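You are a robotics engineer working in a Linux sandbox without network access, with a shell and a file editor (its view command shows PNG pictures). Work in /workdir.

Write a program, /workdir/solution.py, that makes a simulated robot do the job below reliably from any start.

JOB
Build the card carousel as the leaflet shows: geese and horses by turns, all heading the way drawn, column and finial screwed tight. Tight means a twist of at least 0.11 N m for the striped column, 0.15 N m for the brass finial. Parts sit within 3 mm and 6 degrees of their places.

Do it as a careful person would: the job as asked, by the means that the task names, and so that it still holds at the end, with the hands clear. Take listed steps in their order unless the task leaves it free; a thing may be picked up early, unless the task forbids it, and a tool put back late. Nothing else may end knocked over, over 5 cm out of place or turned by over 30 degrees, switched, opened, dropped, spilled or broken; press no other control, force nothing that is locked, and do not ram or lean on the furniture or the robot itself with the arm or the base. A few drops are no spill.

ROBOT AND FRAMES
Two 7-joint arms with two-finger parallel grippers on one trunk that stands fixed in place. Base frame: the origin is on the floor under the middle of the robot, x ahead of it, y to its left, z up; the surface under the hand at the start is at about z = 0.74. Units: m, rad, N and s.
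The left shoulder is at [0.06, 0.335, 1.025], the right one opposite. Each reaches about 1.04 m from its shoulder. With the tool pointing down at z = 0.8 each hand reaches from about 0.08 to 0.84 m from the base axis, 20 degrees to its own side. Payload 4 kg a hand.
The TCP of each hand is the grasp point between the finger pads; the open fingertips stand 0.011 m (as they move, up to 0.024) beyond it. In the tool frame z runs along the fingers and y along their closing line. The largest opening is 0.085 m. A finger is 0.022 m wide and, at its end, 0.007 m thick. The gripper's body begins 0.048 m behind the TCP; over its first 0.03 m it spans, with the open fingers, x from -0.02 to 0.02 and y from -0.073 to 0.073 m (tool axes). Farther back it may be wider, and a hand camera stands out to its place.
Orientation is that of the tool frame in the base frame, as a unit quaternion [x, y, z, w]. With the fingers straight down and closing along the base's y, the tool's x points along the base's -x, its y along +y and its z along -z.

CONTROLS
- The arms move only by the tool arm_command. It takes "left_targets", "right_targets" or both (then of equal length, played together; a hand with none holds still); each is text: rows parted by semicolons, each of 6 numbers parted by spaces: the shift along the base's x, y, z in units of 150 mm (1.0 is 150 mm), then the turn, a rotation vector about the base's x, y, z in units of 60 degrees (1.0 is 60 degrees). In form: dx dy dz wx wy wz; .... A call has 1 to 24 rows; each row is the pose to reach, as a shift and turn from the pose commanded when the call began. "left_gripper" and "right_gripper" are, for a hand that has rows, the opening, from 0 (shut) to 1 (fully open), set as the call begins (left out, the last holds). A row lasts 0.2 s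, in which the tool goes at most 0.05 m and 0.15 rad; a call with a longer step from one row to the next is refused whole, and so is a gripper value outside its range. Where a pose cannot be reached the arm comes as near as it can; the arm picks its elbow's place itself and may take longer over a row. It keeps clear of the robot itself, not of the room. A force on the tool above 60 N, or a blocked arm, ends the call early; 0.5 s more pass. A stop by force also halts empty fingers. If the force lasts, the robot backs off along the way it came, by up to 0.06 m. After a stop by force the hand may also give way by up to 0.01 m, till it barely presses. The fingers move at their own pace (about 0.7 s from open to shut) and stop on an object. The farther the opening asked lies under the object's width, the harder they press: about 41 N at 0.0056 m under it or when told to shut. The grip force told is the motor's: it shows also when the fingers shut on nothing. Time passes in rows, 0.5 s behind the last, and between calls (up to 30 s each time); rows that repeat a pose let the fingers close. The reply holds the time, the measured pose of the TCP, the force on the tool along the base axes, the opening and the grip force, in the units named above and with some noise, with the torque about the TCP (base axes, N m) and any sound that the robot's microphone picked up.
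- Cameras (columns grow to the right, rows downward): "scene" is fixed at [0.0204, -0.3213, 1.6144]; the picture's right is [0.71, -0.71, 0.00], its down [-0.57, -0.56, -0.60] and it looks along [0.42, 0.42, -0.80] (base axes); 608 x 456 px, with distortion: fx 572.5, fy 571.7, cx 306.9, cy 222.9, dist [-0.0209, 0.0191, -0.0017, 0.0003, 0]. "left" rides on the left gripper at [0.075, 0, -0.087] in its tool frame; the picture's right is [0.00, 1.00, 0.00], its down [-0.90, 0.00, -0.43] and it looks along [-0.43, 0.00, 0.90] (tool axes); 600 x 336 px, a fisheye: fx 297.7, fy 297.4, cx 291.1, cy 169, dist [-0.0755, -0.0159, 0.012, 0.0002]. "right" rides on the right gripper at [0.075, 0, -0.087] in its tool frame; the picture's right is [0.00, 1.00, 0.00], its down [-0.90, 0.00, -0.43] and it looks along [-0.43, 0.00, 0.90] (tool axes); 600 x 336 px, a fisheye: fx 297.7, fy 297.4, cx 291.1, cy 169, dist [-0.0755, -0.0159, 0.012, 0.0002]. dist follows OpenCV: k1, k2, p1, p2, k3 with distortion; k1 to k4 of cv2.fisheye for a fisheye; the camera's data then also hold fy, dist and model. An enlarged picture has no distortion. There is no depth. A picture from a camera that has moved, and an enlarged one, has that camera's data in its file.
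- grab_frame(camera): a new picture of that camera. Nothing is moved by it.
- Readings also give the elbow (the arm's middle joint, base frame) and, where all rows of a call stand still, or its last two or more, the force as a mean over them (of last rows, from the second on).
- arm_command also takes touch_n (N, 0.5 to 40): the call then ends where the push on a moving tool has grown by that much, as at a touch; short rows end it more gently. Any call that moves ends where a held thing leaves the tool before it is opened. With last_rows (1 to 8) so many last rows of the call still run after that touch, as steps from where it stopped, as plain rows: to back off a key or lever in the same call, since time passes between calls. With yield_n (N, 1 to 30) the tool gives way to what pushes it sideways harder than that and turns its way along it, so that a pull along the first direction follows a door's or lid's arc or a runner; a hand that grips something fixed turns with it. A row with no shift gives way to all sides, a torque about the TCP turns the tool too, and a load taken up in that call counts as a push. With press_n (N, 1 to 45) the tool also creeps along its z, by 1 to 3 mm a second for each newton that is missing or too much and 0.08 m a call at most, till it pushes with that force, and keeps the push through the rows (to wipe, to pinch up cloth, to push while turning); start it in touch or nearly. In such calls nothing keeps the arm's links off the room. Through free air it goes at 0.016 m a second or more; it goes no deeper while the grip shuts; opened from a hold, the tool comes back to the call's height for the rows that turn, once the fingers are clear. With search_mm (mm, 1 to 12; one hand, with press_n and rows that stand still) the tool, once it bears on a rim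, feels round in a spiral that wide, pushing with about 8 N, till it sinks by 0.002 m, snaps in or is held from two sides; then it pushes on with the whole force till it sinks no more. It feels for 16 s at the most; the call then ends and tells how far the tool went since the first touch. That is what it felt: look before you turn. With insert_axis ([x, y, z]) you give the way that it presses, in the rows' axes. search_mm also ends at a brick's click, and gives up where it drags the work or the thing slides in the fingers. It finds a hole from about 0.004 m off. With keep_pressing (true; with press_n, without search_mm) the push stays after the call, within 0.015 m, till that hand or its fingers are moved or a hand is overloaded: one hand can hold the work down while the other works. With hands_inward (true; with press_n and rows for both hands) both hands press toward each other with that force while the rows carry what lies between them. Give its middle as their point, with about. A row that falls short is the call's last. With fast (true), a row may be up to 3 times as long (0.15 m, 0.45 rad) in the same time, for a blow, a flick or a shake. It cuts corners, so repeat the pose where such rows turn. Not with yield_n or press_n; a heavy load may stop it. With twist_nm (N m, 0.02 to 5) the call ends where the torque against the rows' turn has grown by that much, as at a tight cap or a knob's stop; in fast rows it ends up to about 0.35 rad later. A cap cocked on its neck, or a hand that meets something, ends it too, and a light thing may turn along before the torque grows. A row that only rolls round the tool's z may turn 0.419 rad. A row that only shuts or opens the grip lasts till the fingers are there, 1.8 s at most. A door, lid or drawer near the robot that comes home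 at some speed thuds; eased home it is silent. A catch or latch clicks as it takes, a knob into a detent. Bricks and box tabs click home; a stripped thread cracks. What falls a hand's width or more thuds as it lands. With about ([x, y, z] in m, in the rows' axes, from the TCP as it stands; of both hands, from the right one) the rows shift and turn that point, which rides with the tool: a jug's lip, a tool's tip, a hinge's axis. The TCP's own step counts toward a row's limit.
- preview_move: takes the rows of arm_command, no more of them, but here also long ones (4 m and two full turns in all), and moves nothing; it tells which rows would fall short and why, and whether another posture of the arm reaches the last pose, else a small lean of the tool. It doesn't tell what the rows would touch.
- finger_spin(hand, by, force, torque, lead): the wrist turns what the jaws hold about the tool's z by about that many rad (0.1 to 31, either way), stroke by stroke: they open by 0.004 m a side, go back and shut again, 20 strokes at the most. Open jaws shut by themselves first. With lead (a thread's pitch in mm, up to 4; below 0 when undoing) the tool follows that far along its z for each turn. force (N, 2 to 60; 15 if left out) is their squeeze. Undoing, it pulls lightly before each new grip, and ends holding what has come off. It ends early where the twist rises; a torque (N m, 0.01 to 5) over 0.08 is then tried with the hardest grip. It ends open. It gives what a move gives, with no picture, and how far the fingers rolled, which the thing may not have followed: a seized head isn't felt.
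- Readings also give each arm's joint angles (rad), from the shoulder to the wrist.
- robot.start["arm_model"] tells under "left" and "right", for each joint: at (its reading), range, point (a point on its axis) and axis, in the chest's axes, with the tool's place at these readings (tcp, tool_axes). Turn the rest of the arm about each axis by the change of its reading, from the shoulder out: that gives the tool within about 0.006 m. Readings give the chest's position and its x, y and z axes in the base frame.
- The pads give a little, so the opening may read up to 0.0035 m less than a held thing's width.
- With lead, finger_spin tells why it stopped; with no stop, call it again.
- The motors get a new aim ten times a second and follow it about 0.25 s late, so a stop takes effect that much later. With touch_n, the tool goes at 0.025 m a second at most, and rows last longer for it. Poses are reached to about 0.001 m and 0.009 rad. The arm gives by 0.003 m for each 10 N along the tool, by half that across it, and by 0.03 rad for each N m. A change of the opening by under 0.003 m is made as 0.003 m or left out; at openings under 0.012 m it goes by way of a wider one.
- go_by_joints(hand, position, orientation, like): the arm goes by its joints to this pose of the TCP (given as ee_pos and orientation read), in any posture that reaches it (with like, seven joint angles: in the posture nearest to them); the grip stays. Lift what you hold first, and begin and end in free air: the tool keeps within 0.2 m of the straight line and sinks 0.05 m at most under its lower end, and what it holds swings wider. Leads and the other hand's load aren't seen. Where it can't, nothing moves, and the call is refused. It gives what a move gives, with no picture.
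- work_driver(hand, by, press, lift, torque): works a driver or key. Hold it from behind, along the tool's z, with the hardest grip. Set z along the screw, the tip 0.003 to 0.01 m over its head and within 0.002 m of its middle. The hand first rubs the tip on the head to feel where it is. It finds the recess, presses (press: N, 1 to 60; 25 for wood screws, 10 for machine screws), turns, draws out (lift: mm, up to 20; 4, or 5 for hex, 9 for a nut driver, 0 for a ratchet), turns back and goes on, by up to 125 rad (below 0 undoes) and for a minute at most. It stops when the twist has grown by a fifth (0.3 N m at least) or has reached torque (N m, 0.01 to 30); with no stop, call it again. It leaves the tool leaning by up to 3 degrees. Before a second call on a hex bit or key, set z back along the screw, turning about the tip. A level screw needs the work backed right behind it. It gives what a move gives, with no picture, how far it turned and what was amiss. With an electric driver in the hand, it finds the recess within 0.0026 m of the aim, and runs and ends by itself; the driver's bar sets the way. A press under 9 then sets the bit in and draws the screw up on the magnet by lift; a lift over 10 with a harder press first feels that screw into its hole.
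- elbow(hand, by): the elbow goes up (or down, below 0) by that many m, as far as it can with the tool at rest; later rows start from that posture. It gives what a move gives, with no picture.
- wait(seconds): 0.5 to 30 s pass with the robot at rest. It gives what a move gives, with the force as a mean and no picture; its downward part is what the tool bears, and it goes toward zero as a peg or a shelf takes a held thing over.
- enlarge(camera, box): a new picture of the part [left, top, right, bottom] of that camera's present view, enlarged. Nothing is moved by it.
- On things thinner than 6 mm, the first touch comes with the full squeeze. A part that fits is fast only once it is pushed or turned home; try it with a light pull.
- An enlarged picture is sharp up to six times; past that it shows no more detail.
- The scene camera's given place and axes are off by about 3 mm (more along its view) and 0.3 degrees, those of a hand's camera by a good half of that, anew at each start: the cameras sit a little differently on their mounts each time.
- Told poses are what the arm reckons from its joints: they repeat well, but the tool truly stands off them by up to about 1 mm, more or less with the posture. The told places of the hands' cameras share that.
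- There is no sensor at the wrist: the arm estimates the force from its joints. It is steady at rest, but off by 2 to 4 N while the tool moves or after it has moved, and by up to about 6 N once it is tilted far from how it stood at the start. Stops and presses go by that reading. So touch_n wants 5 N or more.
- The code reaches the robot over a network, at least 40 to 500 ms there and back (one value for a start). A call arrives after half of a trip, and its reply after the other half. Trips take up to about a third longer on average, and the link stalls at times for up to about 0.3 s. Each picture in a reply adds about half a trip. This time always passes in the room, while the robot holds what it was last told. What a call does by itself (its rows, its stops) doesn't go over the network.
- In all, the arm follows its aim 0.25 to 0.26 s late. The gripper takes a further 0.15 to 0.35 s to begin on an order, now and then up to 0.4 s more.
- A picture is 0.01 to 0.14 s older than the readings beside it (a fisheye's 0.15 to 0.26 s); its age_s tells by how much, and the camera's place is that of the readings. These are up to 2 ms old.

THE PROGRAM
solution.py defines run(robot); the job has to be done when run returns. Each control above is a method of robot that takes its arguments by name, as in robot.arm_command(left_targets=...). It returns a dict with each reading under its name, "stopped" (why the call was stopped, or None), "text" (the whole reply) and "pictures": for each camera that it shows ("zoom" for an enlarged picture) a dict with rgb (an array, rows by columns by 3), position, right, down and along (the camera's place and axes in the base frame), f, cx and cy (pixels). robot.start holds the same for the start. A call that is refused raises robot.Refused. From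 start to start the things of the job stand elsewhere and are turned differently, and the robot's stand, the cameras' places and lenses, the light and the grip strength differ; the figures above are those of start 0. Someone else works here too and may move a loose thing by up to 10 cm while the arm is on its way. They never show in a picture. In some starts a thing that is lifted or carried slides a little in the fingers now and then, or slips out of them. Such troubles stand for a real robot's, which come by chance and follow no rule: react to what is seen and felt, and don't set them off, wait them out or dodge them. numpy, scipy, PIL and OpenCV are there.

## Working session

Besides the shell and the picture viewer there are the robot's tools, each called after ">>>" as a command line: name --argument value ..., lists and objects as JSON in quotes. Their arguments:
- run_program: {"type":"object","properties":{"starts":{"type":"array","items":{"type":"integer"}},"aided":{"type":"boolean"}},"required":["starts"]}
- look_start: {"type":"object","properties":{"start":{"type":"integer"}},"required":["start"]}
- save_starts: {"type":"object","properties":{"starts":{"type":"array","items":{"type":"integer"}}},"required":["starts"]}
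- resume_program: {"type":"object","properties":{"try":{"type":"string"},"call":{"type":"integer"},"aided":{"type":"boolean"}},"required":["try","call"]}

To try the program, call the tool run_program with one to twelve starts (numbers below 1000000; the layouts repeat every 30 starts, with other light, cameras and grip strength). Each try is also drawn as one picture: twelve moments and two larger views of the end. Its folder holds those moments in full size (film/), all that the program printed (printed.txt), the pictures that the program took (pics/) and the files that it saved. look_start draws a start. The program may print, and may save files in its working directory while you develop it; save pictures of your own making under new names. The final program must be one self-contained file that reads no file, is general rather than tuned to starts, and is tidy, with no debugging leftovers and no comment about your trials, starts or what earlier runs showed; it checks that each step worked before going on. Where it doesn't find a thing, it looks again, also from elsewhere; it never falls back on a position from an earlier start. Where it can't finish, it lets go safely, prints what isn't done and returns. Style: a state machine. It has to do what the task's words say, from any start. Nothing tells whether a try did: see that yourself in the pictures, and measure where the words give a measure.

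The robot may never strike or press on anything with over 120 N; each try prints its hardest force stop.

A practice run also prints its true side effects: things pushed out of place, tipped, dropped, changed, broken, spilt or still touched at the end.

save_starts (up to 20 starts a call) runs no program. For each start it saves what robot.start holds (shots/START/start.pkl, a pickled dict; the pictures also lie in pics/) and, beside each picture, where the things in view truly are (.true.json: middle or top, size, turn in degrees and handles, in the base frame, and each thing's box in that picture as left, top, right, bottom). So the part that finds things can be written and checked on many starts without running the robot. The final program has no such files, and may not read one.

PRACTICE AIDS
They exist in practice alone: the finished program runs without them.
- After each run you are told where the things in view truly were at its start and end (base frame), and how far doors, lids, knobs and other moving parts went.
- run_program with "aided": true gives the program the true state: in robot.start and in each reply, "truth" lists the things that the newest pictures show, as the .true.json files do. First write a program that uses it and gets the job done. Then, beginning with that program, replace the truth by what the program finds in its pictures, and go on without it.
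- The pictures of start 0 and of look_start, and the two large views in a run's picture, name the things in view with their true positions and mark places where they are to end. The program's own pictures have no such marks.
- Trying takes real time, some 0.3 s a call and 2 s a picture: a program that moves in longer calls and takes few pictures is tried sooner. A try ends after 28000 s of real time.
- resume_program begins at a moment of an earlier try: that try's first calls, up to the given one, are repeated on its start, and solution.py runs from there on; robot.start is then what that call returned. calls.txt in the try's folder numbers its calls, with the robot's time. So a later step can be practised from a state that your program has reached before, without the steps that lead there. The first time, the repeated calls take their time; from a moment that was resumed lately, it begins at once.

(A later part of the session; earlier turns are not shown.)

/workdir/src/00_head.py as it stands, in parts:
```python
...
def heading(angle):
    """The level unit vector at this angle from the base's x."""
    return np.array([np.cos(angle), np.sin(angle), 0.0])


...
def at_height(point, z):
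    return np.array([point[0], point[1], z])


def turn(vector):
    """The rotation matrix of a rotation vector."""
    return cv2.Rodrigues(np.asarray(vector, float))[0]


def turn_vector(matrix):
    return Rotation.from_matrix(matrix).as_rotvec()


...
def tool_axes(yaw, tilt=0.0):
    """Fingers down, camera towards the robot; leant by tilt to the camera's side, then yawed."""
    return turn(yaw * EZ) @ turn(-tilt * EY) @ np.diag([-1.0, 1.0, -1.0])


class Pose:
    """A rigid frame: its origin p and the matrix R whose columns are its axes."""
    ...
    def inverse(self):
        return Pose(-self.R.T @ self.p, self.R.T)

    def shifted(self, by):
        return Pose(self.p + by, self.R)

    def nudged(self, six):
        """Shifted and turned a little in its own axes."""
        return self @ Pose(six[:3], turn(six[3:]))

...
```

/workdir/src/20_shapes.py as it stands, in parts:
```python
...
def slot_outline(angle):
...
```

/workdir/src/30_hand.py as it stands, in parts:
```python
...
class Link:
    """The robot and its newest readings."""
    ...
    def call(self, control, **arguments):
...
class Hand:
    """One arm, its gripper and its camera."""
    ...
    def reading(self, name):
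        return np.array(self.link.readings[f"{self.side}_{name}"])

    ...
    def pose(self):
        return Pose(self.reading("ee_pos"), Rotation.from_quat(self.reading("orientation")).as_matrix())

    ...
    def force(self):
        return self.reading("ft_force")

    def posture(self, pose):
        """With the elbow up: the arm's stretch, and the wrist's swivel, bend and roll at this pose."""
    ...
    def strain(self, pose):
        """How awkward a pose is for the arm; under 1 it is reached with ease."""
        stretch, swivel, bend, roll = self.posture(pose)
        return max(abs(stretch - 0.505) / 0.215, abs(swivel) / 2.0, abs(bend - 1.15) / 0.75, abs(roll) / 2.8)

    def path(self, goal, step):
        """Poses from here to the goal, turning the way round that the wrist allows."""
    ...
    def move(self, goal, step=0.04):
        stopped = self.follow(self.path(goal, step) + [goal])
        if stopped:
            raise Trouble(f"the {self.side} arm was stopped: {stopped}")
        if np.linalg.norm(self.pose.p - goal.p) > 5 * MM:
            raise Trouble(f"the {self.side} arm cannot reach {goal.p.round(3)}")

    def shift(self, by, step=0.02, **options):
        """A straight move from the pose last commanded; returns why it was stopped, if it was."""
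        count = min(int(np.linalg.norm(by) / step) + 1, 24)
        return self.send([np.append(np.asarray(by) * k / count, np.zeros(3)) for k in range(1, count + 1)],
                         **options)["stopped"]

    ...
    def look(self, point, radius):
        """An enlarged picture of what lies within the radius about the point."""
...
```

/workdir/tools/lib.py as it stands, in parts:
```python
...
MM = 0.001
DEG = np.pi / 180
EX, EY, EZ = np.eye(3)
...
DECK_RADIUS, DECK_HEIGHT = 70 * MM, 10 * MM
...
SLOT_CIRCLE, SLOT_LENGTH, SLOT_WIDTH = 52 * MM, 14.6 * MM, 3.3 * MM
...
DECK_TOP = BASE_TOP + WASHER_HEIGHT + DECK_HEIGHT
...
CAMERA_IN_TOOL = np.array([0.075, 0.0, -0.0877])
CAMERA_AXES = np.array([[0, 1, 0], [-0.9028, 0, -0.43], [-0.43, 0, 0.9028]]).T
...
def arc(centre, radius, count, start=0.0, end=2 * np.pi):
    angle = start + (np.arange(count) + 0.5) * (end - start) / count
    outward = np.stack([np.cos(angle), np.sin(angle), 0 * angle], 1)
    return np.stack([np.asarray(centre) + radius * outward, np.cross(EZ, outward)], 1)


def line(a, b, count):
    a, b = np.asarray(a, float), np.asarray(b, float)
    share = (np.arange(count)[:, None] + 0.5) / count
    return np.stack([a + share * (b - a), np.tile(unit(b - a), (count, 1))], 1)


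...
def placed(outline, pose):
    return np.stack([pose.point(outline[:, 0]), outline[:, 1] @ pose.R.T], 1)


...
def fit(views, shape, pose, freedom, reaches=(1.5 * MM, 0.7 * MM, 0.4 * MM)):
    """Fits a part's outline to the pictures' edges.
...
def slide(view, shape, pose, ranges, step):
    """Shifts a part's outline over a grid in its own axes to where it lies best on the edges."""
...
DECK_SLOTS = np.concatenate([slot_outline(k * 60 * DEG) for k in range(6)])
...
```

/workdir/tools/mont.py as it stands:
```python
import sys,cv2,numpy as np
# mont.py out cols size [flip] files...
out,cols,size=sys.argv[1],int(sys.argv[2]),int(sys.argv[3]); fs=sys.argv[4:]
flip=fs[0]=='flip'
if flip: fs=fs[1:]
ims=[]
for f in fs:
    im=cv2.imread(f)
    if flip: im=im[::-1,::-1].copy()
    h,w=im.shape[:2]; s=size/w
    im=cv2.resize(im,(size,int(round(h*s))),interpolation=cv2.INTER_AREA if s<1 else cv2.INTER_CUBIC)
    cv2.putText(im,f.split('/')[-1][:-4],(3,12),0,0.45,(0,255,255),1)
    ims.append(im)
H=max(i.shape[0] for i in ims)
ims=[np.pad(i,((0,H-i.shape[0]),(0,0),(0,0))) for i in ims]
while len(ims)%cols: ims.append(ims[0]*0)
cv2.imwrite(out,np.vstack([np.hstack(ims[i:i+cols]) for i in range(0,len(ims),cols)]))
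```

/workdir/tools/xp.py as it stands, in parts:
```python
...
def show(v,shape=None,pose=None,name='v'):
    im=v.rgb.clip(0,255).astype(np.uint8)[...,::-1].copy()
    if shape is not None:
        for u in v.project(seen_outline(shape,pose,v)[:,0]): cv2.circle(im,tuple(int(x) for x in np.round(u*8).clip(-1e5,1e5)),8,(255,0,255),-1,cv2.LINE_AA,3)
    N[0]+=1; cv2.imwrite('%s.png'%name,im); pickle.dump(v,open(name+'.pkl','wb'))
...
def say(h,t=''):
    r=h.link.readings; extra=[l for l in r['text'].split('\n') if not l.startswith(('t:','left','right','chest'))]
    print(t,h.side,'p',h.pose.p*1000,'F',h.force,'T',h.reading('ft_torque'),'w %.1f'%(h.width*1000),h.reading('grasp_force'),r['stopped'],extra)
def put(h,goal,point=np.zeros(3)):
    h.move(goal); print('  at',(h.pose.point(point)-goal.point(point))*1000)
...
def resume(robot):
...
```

View /workdir/out/m.png

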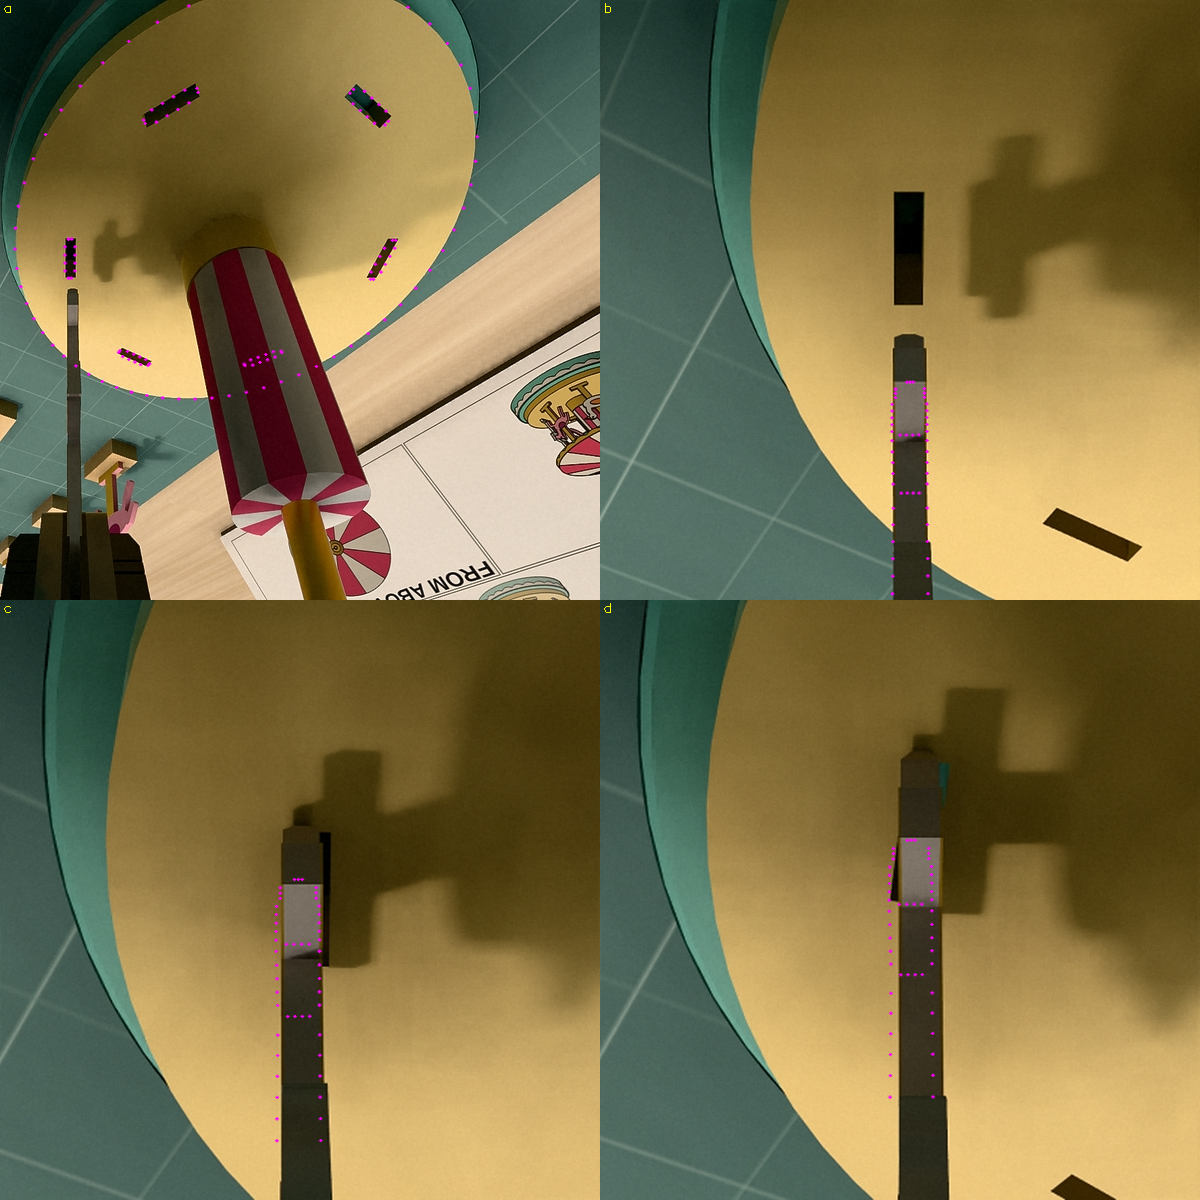

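```bash
cd /workdir
cat > /workdir/tools/xf.py <<'E'
from xp import *
def tab_shape(eye):
    s=np.sign(eye[0]); o=[]
    for y in (-1,1):
        o.append(line((s*7*MM,y*1.5*MM,-7*MM),(s*7*MM,y*1.5*MM,-5*MM),3))
        o.append(line((s*7*MM,y*1.5*MM,-7.1*MM),(s*5.5*MM,y*.6*MM,-9.6*MM),3))
        o.append(line((s*11*MM,y*1.7*MM,0),(s*11*MM,y*1.7*MM,5*MM),5))
        o.append(line((s*11*MM,y*1.7*MM,5*MM),(s*4*MM,y*1.7*MM,5*MM),5))
    o.append(line((s*5.5*MM,-.5*MM,-9.6*MM),(s*5.5*MM,.5*MM,-9.6*MM),3))
    o.append(line((s*11*MM,-1.2*MM,5*MM),(s*11*MM,1.2*MM,5*MM),4))
    return np.concatenate(o)
def mounted_deck(eye):
    return np.concatenate([arc((0,0,0),DECK_RADIUS,60),DECK_SLOTS])
def slot(D,a): return D@Pose(SLOT_CIRCLE*heading(a),turn((a+90*DEG)*EZ))
def tool_of(v): return v.told@Pose(CAMERA_IN_TOOL,CAMERA_AXES).inverse()
def slot_shape(eye): return placed(slot_outline(-90*DEG),Pose([0,SLOT_CIRCLE,0]))
E
cat > solution.py <<'E'
import sys; sys.path.insert(0,'/workdir/tools')
from xf import *
def run(robot):
    link,L,R,out=resume(robot); T=out['T']; B=out['right'][0]
    A=tool_axes(-90*DEG,30*DEG)
    held=Pose([0.4414,-0.2746,0.8449],A).inverse()@Pose([0.4419,-0.2734,0.760],turn(-90*DEG*EZ))
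    D=Pose(at_height(B,DECK_TOP)+[-.002,0,0],turn(30*DEG*EZ))
    S=slot(D,180*DEG)
    R.move((S@held.inverse()).shifted(0.06*EZ)); R.move((S@held.inverse()).shifted(0.035*EZ))
    v=R.look(D.p,0.08)
    D,s=max((slide(v,mounted_deck,D.nudged([0,0,0,0,0,a*DEG]),(4*MM,4*MM,0),MM) for a in range(-10,10,1)),key=lambda r:r[1])
    D,q=fit([v],mounted_deck,D,[2*MM,2*MM,2*MM,0,0,2*DEG]); print('deck',D.p*1000,D.yaw/DEG,s,q); show(v,mounted_deck,D,'a')
    S=slot(D,180*DEG)
    v=R.look(S.p+0.015*EZ,0.03); F0=tool_of(v)@held; print('tool',(tool_of(v).p-R.pose.p)*1000, turn_vector(tool_of(v).R@R.pose.R.T)/DEG)
    F,s=slide(v,tab_shape,F0,(2*MM,2*MM,0),0.25*MM); F,q=fit([v],tab_shape,F,[2*MM,MM,0,0,0,0]); print('tab',(F0.inverse()@F).p*1000,s,q); show(v,tab_shape,F,'b')
    S2,q=fit([v],slot_shape,S,[MM,MM,0,0,0,0]); print('slot',(S.inverse()@S2).p*1000,q); S=S2
    held=tool_of(v).inverse()@F
    G=(S@held.inverse())
    put(R,G.shifted(0.012*EZ),held.p); v=R.look(S.p,0.025); show(v,tab_shape,tool_of(v)@held,'c'); print('cam',(S.inverse()@tool_of(v)@held).p*1000)
    for k in range(20):
        R.shift(-0.001*EZ); print((S.inverse()@R.pose@held).p*1000,end=' '); say(R)
        if R.force[2]>14: break
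    v=R.look(S.p,0.025); show(v,tab_shape,tool_of(v)@held,'d')
    for k in range(9):
        R.shift(0.001*EZ); print((S.inverse()@R.pose@held).p*1000,end=' '); say(R)
E
```

```text
(no output)
```

>>> resume_program --try "012_start13" --call 92

```text
start 13: the program ran to its end; ended at 296 s after 36 calls; force stops 0; side effects: cr goose0 is still touched; picture: runs/014_start13/film.png
truly, at the start (base frame, m): carousel base middle [0.467, -0.12, 0.78], turned -90.0 degrees; plastic washer middle [0.302, 0.016, 0.759], turned -90.0 degrees; carousel deck middle [0.289, 0.139, 0.762], turned -161.0 degrees; carousel goose middle [0.441, -0.275, 0.801], turned -90.0 degrees; carousel horse middle [0.441, -0.35, 0.801], turned -90.0 degrees; carousel goose middle [0.521, -0.425, 0.801], turned -90.0 degrees; carousel horse middle [0.521, -0.275, 0.801], turned -90.0 degrees; carousel goose middle [0.521, -0.35, 0.801], turned -90.0 degrees; carousel horse middle [0.441, -0.425, 0.801], turned -90.0 degrees; striped canopy middle [0.495, 0.145, 0.773], turned -90.0 degrees; pennant flag middle [0.331, -0.372, 0.777], turned -90.0 degrees; striped column middle [0.507, 0.015, 0.814], turned -90.0 degrees; brass finial middle [0.325, -0.162, 0.762], turned 128.0 degrees; carousel project board middle [0.412, -0.12, 0.751], turned -90.0 degrees; carousel leaflet middle [0.757, -0.12, 0.873], turned -88.0 degrees; scalloped mount middle [0.573, -0.665, 0.799], turned -90.0 degrees
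truly, at the end (base frame, m): carousel base middle [0.465, -0.119, 0.78], turned -110.0 degrees; carousel deck middle [0.465, -0.119, 0.786], turned -180.0 degrees; carousel goose middle [0.421, -0.145, 0.826], turned -60.0 degrees; carousel horse middle [0.441, -0.35, 0.801], turned -90.0 degrees; carousel goose middle [0.521, -0.425, 0.801], turned -90.0 degrees; carousel horse middle [0.521, -0.275, 0.801], turned -90.0 degrees; carousel goose middle [0.521, -0.35, 0.801], turned -90.0 degrees; carousel horse middle [0.441, -0.425, 0.801], turned -90.0 degrees; striped canopy middle [0.495, 0.145, 0.773], turned -90.0 degrees; pennant flag middle [0.331, -0.372, 0.777], turned -90.0 degrees; striped column middle [0.465, -0.119, 0.866], turned -107.0 degrees; brass finial middle [0.325, -0.162, 0.762], turned 128.0 degrees; carousel project board middle [0.412, -0.12, 0.751], turned -90.0 degrees; carousel leaflet middle [0.757, -0.12, 0.873], turned -88.0 degrees
None []
[0.93 0.96 5.05]  right p [ 421.6 -145.9  872.3] F [0.9 0.9 2.5] T [ 0.    0.23 -0.04] w 2.9 14.8 None []
[0.87 0.65 4.15]  right p [ 421.3 -146.   871.4] F [0.7 1.5 2. ] T [-0.12  0.22 -0.07] w 2.9 15.3 None []
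[1.07 1.   3.15]  right p [ 421.7 -146.   870.4] F [3.1 0.3 1.2] T [-0.05  0.46 -0.17] w 2.9 14.7 None []
[0.74 0.84 1.85]  right p [ 421.4 -145.8  869.1] F [2.4 1.2 0.6] T [-0.2   0.35 -0.17] w 2.9 15.0 None []
[0.74 0.84 0.95]  right p [ 421.4 -145.8  868.2] F [ 3.2  1.6 -0.3] T [-0.29  0.42 -0.22] w 2.9 15.1 None []
[0.62 1.02 0.15]  right p [ 421.5 -145.6  867.4] F [2.5 1.5 1.6] T [-0.18  0.43 -0.16] w 2.9 14.8 None []
[ 0.73  0.93 -0.75]  right p [ 421.5 -145.7  866.5] F [3.6 0.7 2. ] T [-0.07  0.58 -0.18] w 2.9 15.1 None []
[ 0.59  0.9  -1.15]  right p [ 421.4 -145.6  866.1] F [3.6 0.6 3. ] T [-0.06  0.57 -0.18] w 2.9 15.4 None []
[ 0.17  1.04 -1.45]  right p [ 421.3 -145.2  865.8] F [3.8 0.5 4. ] T [-0.06  0.56 -0.18] w 2.9 14.6 None []
[ 0.26  1.11 -1.65]  right p [ 421.3 -145.   865.6] F [4.1 0.5 5.8] T [-0.11  0.65 -0.22] w 2.9 15.5 None []
[ 0.13  1.09 -1.85]  right p [ 421.1 -145.2  865.4] F [3.8 1.  7. ] T [-0.06  0.46 -0.14] w 2.9 15.0 None []
[ 0.28  1.42 -2.05]  right p [ 421.5 -145.   865.2] F [1.9 0.7 8.8] T [-0.15  0.38 -0.12] w 2.9 14.9 None []
[ 0.24  1.31 -2.35]  right p [ 421.2 -145.1  864.9] F [ 0.9  1.3 11.2] T [-0.08  0.2  -0.04] w 2.9 15.5 None []
[ 0.59  1.31 -2.85]  right p [ 421.5 -145.1  864.4] F [ 0.5 -0.3 12.6] T [-0.02  0.2  -0.03] w 2.9 15.7 None []
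[ 0.62  1.05 -3.05]  right p [ 421.2 -145.4  864.2] F [ 0.7  0.  11. ] T [0.1  0.1  0.02] w 2.9 14.9 None []
[ 0.48  1.09 -2.95]  right p [ 421.4 -145.2  864.3] F [ 0.5 -0.5  9.2] T [0.06 0.13 0.01] w 2.9 15.1 None []
[ 0.67  1.07 -2.75]  right p [ 421.2 -145.6  864.5] F [0.9 1.4 7. ] T [0.   0.02 0.  ] w 2.9 15.1 None []
[ 0.66  1.   -2.65]  right p [ 421.4 -145.4  864.6] F [0.8 1.  5. ] T [-0.04  0.04  0.  ] w 2.9 15.1 None []
[ 0.61  0.91 -1.75]  right p [ 421.3 -145.4  865.5] F [0.8 0.8 2.9] T [-0.04  0.04 -0.01] w 2.9 15.3 None []
[ 0.61  0.91 -1.65]  right p [ 421.3 -145.4  865.6] F [0.8 0.8 2.4] T [-0.04  0.05 -0.02] w 2.9 14.7 None []
[ 0.29  0.77 -0.95]  right p [ 421.2 -145.3  866.3] F [1.3 1.5 1. ] T [-0.22  0.11 -0.11] w 2.9 14.6 None []
[0.29 0.77 0.05]  right p [ 421.2 -145.3  867.3] F [ 1.5  2.  -0.3] T [-0.33  0.06 -0.1 ] w 2.9 15.2 None []
[0.35 1.08 1.25]  right p [ 421.5 -145.2  868.5] F [1.2 1.7 0.2] T [-0.27  0.07 -0.08] w 2.9 15.6 None []
```

```bash
cd /workdir && cat runs/014_start13/printed.txt | head -14; python3 tools/mont.py out/m.png 3 500 runs/014_start13/{b,c,d}.png
```

```text
deck [ 465.97 -119.85  782.36] 29.37155785598797 0.6955230224829477 0.84251968503937
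tool [ 0.73 -0.43  0.  ] [-0.07 -0.05 -0.1 ]
tab [ 0.82 -0.2  -0.  ] 0.8668228339075779 1.0
slot [-0.12 -0.05  0.  ] 1.0
  at [ 1.11 -0.88  0.35]
cam [ 1.55  0.82 12.59]
[ 1.02  1.02 11.75]  right p [ 421.6 -145.7  879. ] F [1.4 2.  1.9] T [-0.16  0.24 -0.18] w 2.9 15.2 None []
[ 0.98  1.05 10.35]  right p [ 421.7 -145.9  877.6] F [1.6 1.6 1. ] T [-0.16  0.26 -0.2 ] w 2.9 15.1 None []
[0.79 0.92 9.35]  right p [ 421.5 -145.8  876.6] F [2.5 0.8 1.7] T [-0.05  0.42 -0.22] w 2.9 15.1 None []
[0.99 0.79 8.45]  right p [ 421.5 -146.   875.7] F [1.6 1.8 1.4] T [-0.22  0.31 -0.15] w 2.9 15.1 None []
[0.89 1.1  7.35]  right p [ 421.7 -145.8  874.6] F [3.1 0.7 2.9] T [ 0.02  0.55 -0.16] w 2.9 15.4 None []
[0.67 1.11 6.35]  right p [ 421.6 -145.6  873.6] F [2.1 1.  0.9] T [-0.11  0.31 -0.1 ] w 2.9 15.2 None []
[0.93 0.96 5.05]  right p [ 421.6 -145.9  872.3] F [0.9 0.9 2.5] T [ 0.    0.23 -0.04] w 2.9 14.8 None []
[0.87 0.65 4.15]  right p [ 421.3 -146.   871.4] F [0.7 1.5 2. ] T [-0.12  0.22 -0.07] w 2.9 15.3 None []
```

View /workdir/out/m.png

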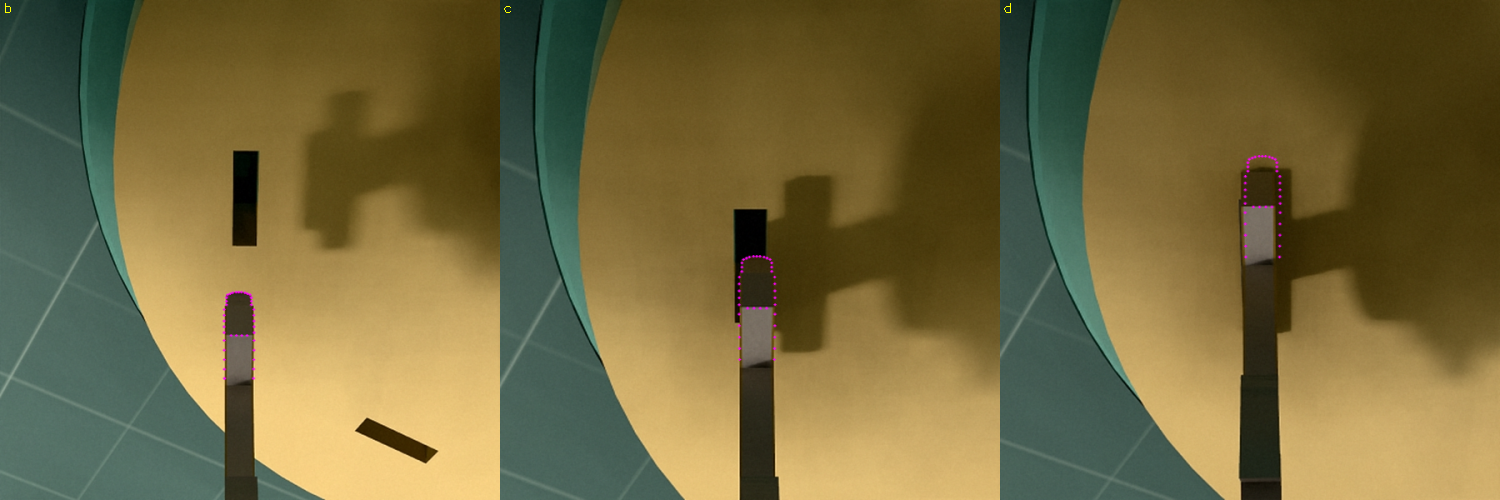

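```bash
cd /workdir
python3 - <<'E'
import json,glob
t=json.load(open(glob.glob('/workdir/shots/3/pics/*scene.true.json')[0]))
print(json.dumps(t)[:2500])
E
ls runs/010_start13 runs/010_start13/pics | head -30; cat tools/tab.py
cat > solution.py <<'E'
import sys; sys.path.insert(0,'/workdir/tools')
from xp import *
def overlook(h,x,y,z=1.12):
    c=[]
    for yaw in np.arange(0,360,15)*DEG:
        A=tool_axes(yaw,-25*DEG); P=Pose(np.array([x,y,z])-A@CAMERA_IN_TOOL,A)
        c.append((h.strain(P)+0.2*abs(h.posture(P)[3])+0.2*abs(h.posture(P)[1]),P))
    s,P=min(c,key=lambda r:r[0]); h.move(P)
    r=h.link.call('grab_frame',camera=h.side); return r
def run(robot):
    link=Link(robot); L=Hand(link,'left'); R=Hand(link,'right'); out=[]
    def keep(h,r): out.append(dict(side=h.side,pic=r['pictures'][h.side],truth=r.get('truth'),q=h.reading('joint angles'),tool=(h.pose.p,h.pose.R)))
    R.move(Pose([0.35,-0.42,1.05],tool_axes(-120*DEG)))
    for x,y in [(0.36,0.24),(0.62,0.24),(0.52,0.02)]: keep(L,overlook(L,x,y))
    L.move(Pose([0.35,0.42,1.05],tool_axes(120*DEG)))
    for x,y in [(0.36,-0.2),(0.60,-0.28),(0.5,-0.02)]: keep(R,overlook(R,x,y))
    B=[t for o in out for t in o['truth'] if 'leaflet' in t['name']][0]['centre']
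    R.move(Pose([B[0]-0.22,B[1],1.0],tool_axes(-5*DEG,35*DEG)))
    show(R.look(np.array(B),0.2),None,None,'leaflet')
    pickle.dump(out,open('survey.pkl','wb'))
E
```

```text
{"time_s": 0.0, "things": [{"name": "carousel base", "centre": [0.461, 0.021, 0.78], "size": [0.152, 0.152, 0.063], "yaw": -91.0, "tilt": 0, "foot_top_z": [0.749, 0.812], "box": [276, 176, 364, 261]}, {"name": "plastic washer", "centre": [0.298, 0.159, 0.759], "size": [0.032, 0.032, 0.004], "yaw": -91.0, "tilt": 0, "foot_top_z": [0.757, 0.761], "box": [237, 307, 256, 326]}, {"name": "carousel deck", "centre": [0.297, 0.313, 0.762], "size": [0.14, 0.14, 0.026], "yaw": -25.0, "tilt": 0, "foot_top_z": [0.749, 0.775], "box": [112, 284, 197, 369]}, {"name": "carousel goose", "centre": [0.433, -0.133, 0.801], "size": [0.046, 0.003, 0.102], "yaw": -91.0, "tilt": 0, "foot_top_z": [0.75, 0.852], "box": [399, 205, 429, 227]}, {"name": "carousel horse", "centre": [0.432, -0.209, 0.801], "size": [0.046, 0.003, 0.102], "yaw": -91.0, "tilt": 0, "foot_top_z": [0.75, 0.852], "box": [442, 202, 472, 224]}, {"name": "carousel goose", "centre": [0.51, -0.285, 0.801], "size": [0.046, 0.003, 0.102], "yaw": -91.0, "tilt": 0, "foot_top_z": [0.75, 0.852], "box": [480, 155, 508, 179]}, {"name": "carousel horse", "centre": [0.513, -0.135, 0.801], "size": [0.046, 0.003, 0.102], "yaw": -91.0, "tilt": 0, "foot_top_z": [0.75, 0.852], "box": [393, 160, 421, 185]}, {"name": "carousel goose", "centre": [0.512, -0.21, 0.801], "size": [0.046, 0.003, 0.102], "yaw": -91.0, "tilt": 0, "foot_top_z": [0.75, 0.852], "box": [438, 157, 465, 182]}, {"name": "carousel horse", "centre": [0.43, -0.284, 0.801], "size": [0.046, 0.003, 0.102], "yaw": -91.0, "tilt": 0, "foot_top_z": [0.75, 0.852], "box": [485, 199, 517, 220]}, {"name": "striped canopy",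 "centre": [0.492, 0.286, 0.773], "size": [0.156, 0.156, 0.048], "yaw": -91.0, "tilt": 0, "foot_top_z": [0.749, 0.797], "box": [125, 175, 214, 259]}, {"name": "pennant flag", "centre": [0.321, -0.229, 0.777], "size": [0.028, 0.005, 0.057], "yaw": -91.0, "tilt": 2, "foot_top_z": [0.748, 0.806], "box": [466, 274, 486, 284]}, {"name": "striped column", "centre": [0.627, 0.179, 0.755], "size": [0.03, 0.03, 0.131], "yaw": 6.0, "tilt": 90, "foot_top_z": [0.735, 0.775], "box": [191, 128, 263, 151]}, {"name": "brass finial", "centre": [0.264, -0.11, 0.762], "size": [0.024, 0.024, 0.027], "yaw": -123.0, "tilt": 0, "foot_top_z": [0.749, 0.776], "box": [402, 314, 418, 330]}, {"name": "carousel leaflet", "centre": [0.743, 0.096, 0.873], "size": [0.42, 0.193, 0.265], "yaw": -88.0, "tilt": 0, "foot_top_z": [0.74, 1.005], "box": [160, -13, 385, 144]}, {"name": "carousel pro
runs/010_start13:
calls.txt
film
film.png
pics
printed.txt
solution.py
washer_held.pkl
washer_held.png
washer_on.pkl
washer_on.png

runs/010_start13/pics:
000_left.json
000_left.png
000_right.json
000_right.png
000_scene.json
000_scene.png
007_zoom.json
007_zoom.png
009_zoom.json
009_zoom.png
012_zoom.json
012_zoom.png
014_zoom.json
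014_zoom.png
017_zoom.json
017_zoom.png
019_zoom.json
import json,pickle,glob,numpy as np,cv2
def truth(s):
    T={}
    L=[]
    for c in ['scene','left','right']:
        for t in json.load(open(f'shots/{s}/pics/000_{c}.true.json'))['things']:
            k=(t['name'],tuple(t['centre']))
            if k not in T: T[k]=t; L.append(t)
    return L
if __name__=='__main__':
  for s in range(30):
    d=pickle.load(open(f'shots/{s}/start.pkl','rb'))
    print('==',s,d['pictures']['scene']['position'],d['left_ee_pos'],d['right_ee_pos'],d['chest position'])
    L=truth(s)
    print('  '+'; '.join(f"{t['name'].replace('carousel ','')[:12]} {t['centre'][0]:.3f},{t['centre'][1]:.3f},{t['centre'][2]:.3f} y{t['yaw']:.0f}" for t in sorted(L,key=lambda t:t['name']) if any(w in t['name'] for w in ['carousel','striped','finial','washer','pennant'])))
```

>>> run_program --starts '[30,31]' --aided true

```text
start 30: the program ran to its end; ended at 38 s after 18 calls; force stops 0; side effects: none; picture: runs/015_start30/film.png
truly, at the start (base frame, m): carousel base middle [0.456, 0.061, 0.78], turned -90.0 degrees; plastic washer middle [0.291, 0.197, 0.759], turned -90.0 degrees; carousel deck middle [0.278, 0.331, 0.762], turned 176.0 degrees; carousel goose middle [0.43, -0.093, 0.801], turned -90.0 degrees; carousel horse middle [0.43, -0.169, 0.801], turned -90.0 degrees; carousel goose middle [0.51, -0.244, 0.801], turned -90.0 degrees; carousel horse middle [0.51, -0.094, 0.801], turned -90.0 degrees; carousel goose middle [0.51, -0.169, 0.801], turned -90.0 degrees; carousel horse middle [0.43, -0.244, 0.801], turned -90.0 degrees; striped canopy middle [0.484, 0.326, 0.773], turned -90.0 degrees; pennant flag middle [0.32, -0.191, 0.777], turned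 -90.0 degrees; striped column middle [0.571, 0.156, 0.764], turned 20.0 degrees; brass finial middle [0.369, -0.093, 0.762], turned 41.0 degrees; carousel project board middle [0.401, 0.062, 0.751], turned -90.0 degrees; carousel leaflet middle [0.725, 0.061, 0.873], turned -90.0 degrees
truly, at the end (base frame, m): carousel base middle [0.456, 0.061, 0.78], turned -90.0 degrees; plastic washer middle [0.291, 0.197, 0.759], turned -90.0 degrees; carousel deck middle [0.278, 0.331, 0.762], turned 176.0 degrees; carousel goose middle [0.43, -0.093, 0.801], turned -90.0 degrees; carousel horse middle [0.43, -0.169, 0.801], turned -90.0 degrees; carousel goose middle [0.51, -0.244, 0.801], turned -90.0 degrees; carousel horse middle [0.51, -0.094, 0.801], turned -90.0 degrees; carousel goose middle [0.51, -0.169, 0.801], turned -90.0 degrees; carousel horse middle [0.43, -0.244, 0.801], turned -90.0 degrees; striped canopy middle [0.484, 0.326, 0.773], turned -90.0 degrees; pennant flag middle [0.32, -0.191, 0.777], turned -90.0 degrees; striped column middle [0.571, 0.156, 0.764], turned 20.0 degrees; brass finial middle [0.369, -0.093, 0.762], turned 41.0 degrees; carousel project board middle [0.401, 0.062, 0.751], turned -90.0 degrees; carousel leaflet middle [0.725, 0.061, 0.873], turned -90.0 degrees

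start 31: the program ran to its end; ended at 36 s after 18 calls; force stops 0; side effects: none; picture: runs/015_start31/film.png
truly, at the start (base frame, m): carousel base middle [0.547, 0.034, 0.78], turned -92.0 degrees; plastic washer middle [0.386, 0.174, 0.759], turned -92.0 degrees; carousel deck middle [0.394, 0.301, 0.762], turned 109.0 degrees; carousel goose middle [0.517, -0.121, 0.801], turned -92.0 degrees; carousel horse middle [0.514, -0.196, 0.801], turned -92.0 degrees; carousel goose middle [0.592, -0.273, 0.801], turned -92.0 degrees; carousel horse middle [0.597, -0.123, 0.801], turned -92.0 degrees; carousel goose middle [0.594, -0.198, 0.801], turned -92.0 degrees; carousel horse middle [0.512, -0.271, 0.801], turned -92.0 degrees; striped canopy middle [0.582, 0.298, 0.773], turned -92.0 degrees; pennant flag middle [0.404, -0.215, 0.777], turned -92.0 degrees; striped column middle [0.681, 0.137, 0.755], turned -107.0 degrees; brass finial middle [0.386, -0.12, 0.762], turned -114.0 degrees; carousel project board middle [0.492, 0.035, 0.751], turned -92.0 degrees; tree layer middle [0.626, -0.515, 0.799], turned -90.0 degrees; battery light bar middle [0.579, -0.515, 0.757], turned -90.0 degrees
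truly, at the end (base frame, m): carousel base middle [0.547, 0.034, 0.78], turned -92.0 degrees; plastic washer middle [0.386, 0.174, 0.759], turned -92.0 degrees; carousel deck middle [0.394, 0.301, 0.762], turned 109.0 degrees; carousel goose middle [0.517, -0.121, 0.801], turned -92.0 degrees; carousel horse middle [0.514, -0.196, 0.801], turned -92.0 degrees; carousel goose middle [0.592, -0.273, 0.801], turned -92.0 degrees; carousel horse middle [0.597, -0.123, 0.801], turned -92.0 degrees; carousel goose middle [0.594, -0.198, 0.801], turned -92.0 degrees; carousel horse middle [0.512, -0.271, 0.801], turned -92.0 degrees; striped canopy middle [0.582, 0.298, 0.773], turned -92.0 degrees; pennant flag middle [0.404, -0.215, 0.777], turned -92.0 degrees; striped column middle [0.681, 0.137, 0.755], turned -107.0 degrees; brass finial middle [0.386, -0.12, 0.762], turned -114.0 degrees; carousel leaflet middle [0.844, 0.063, 0.873], turned -89.0 degrees; carousel project board middle [0.492, 0.035, 0.751], turned -92.0 degrees
```

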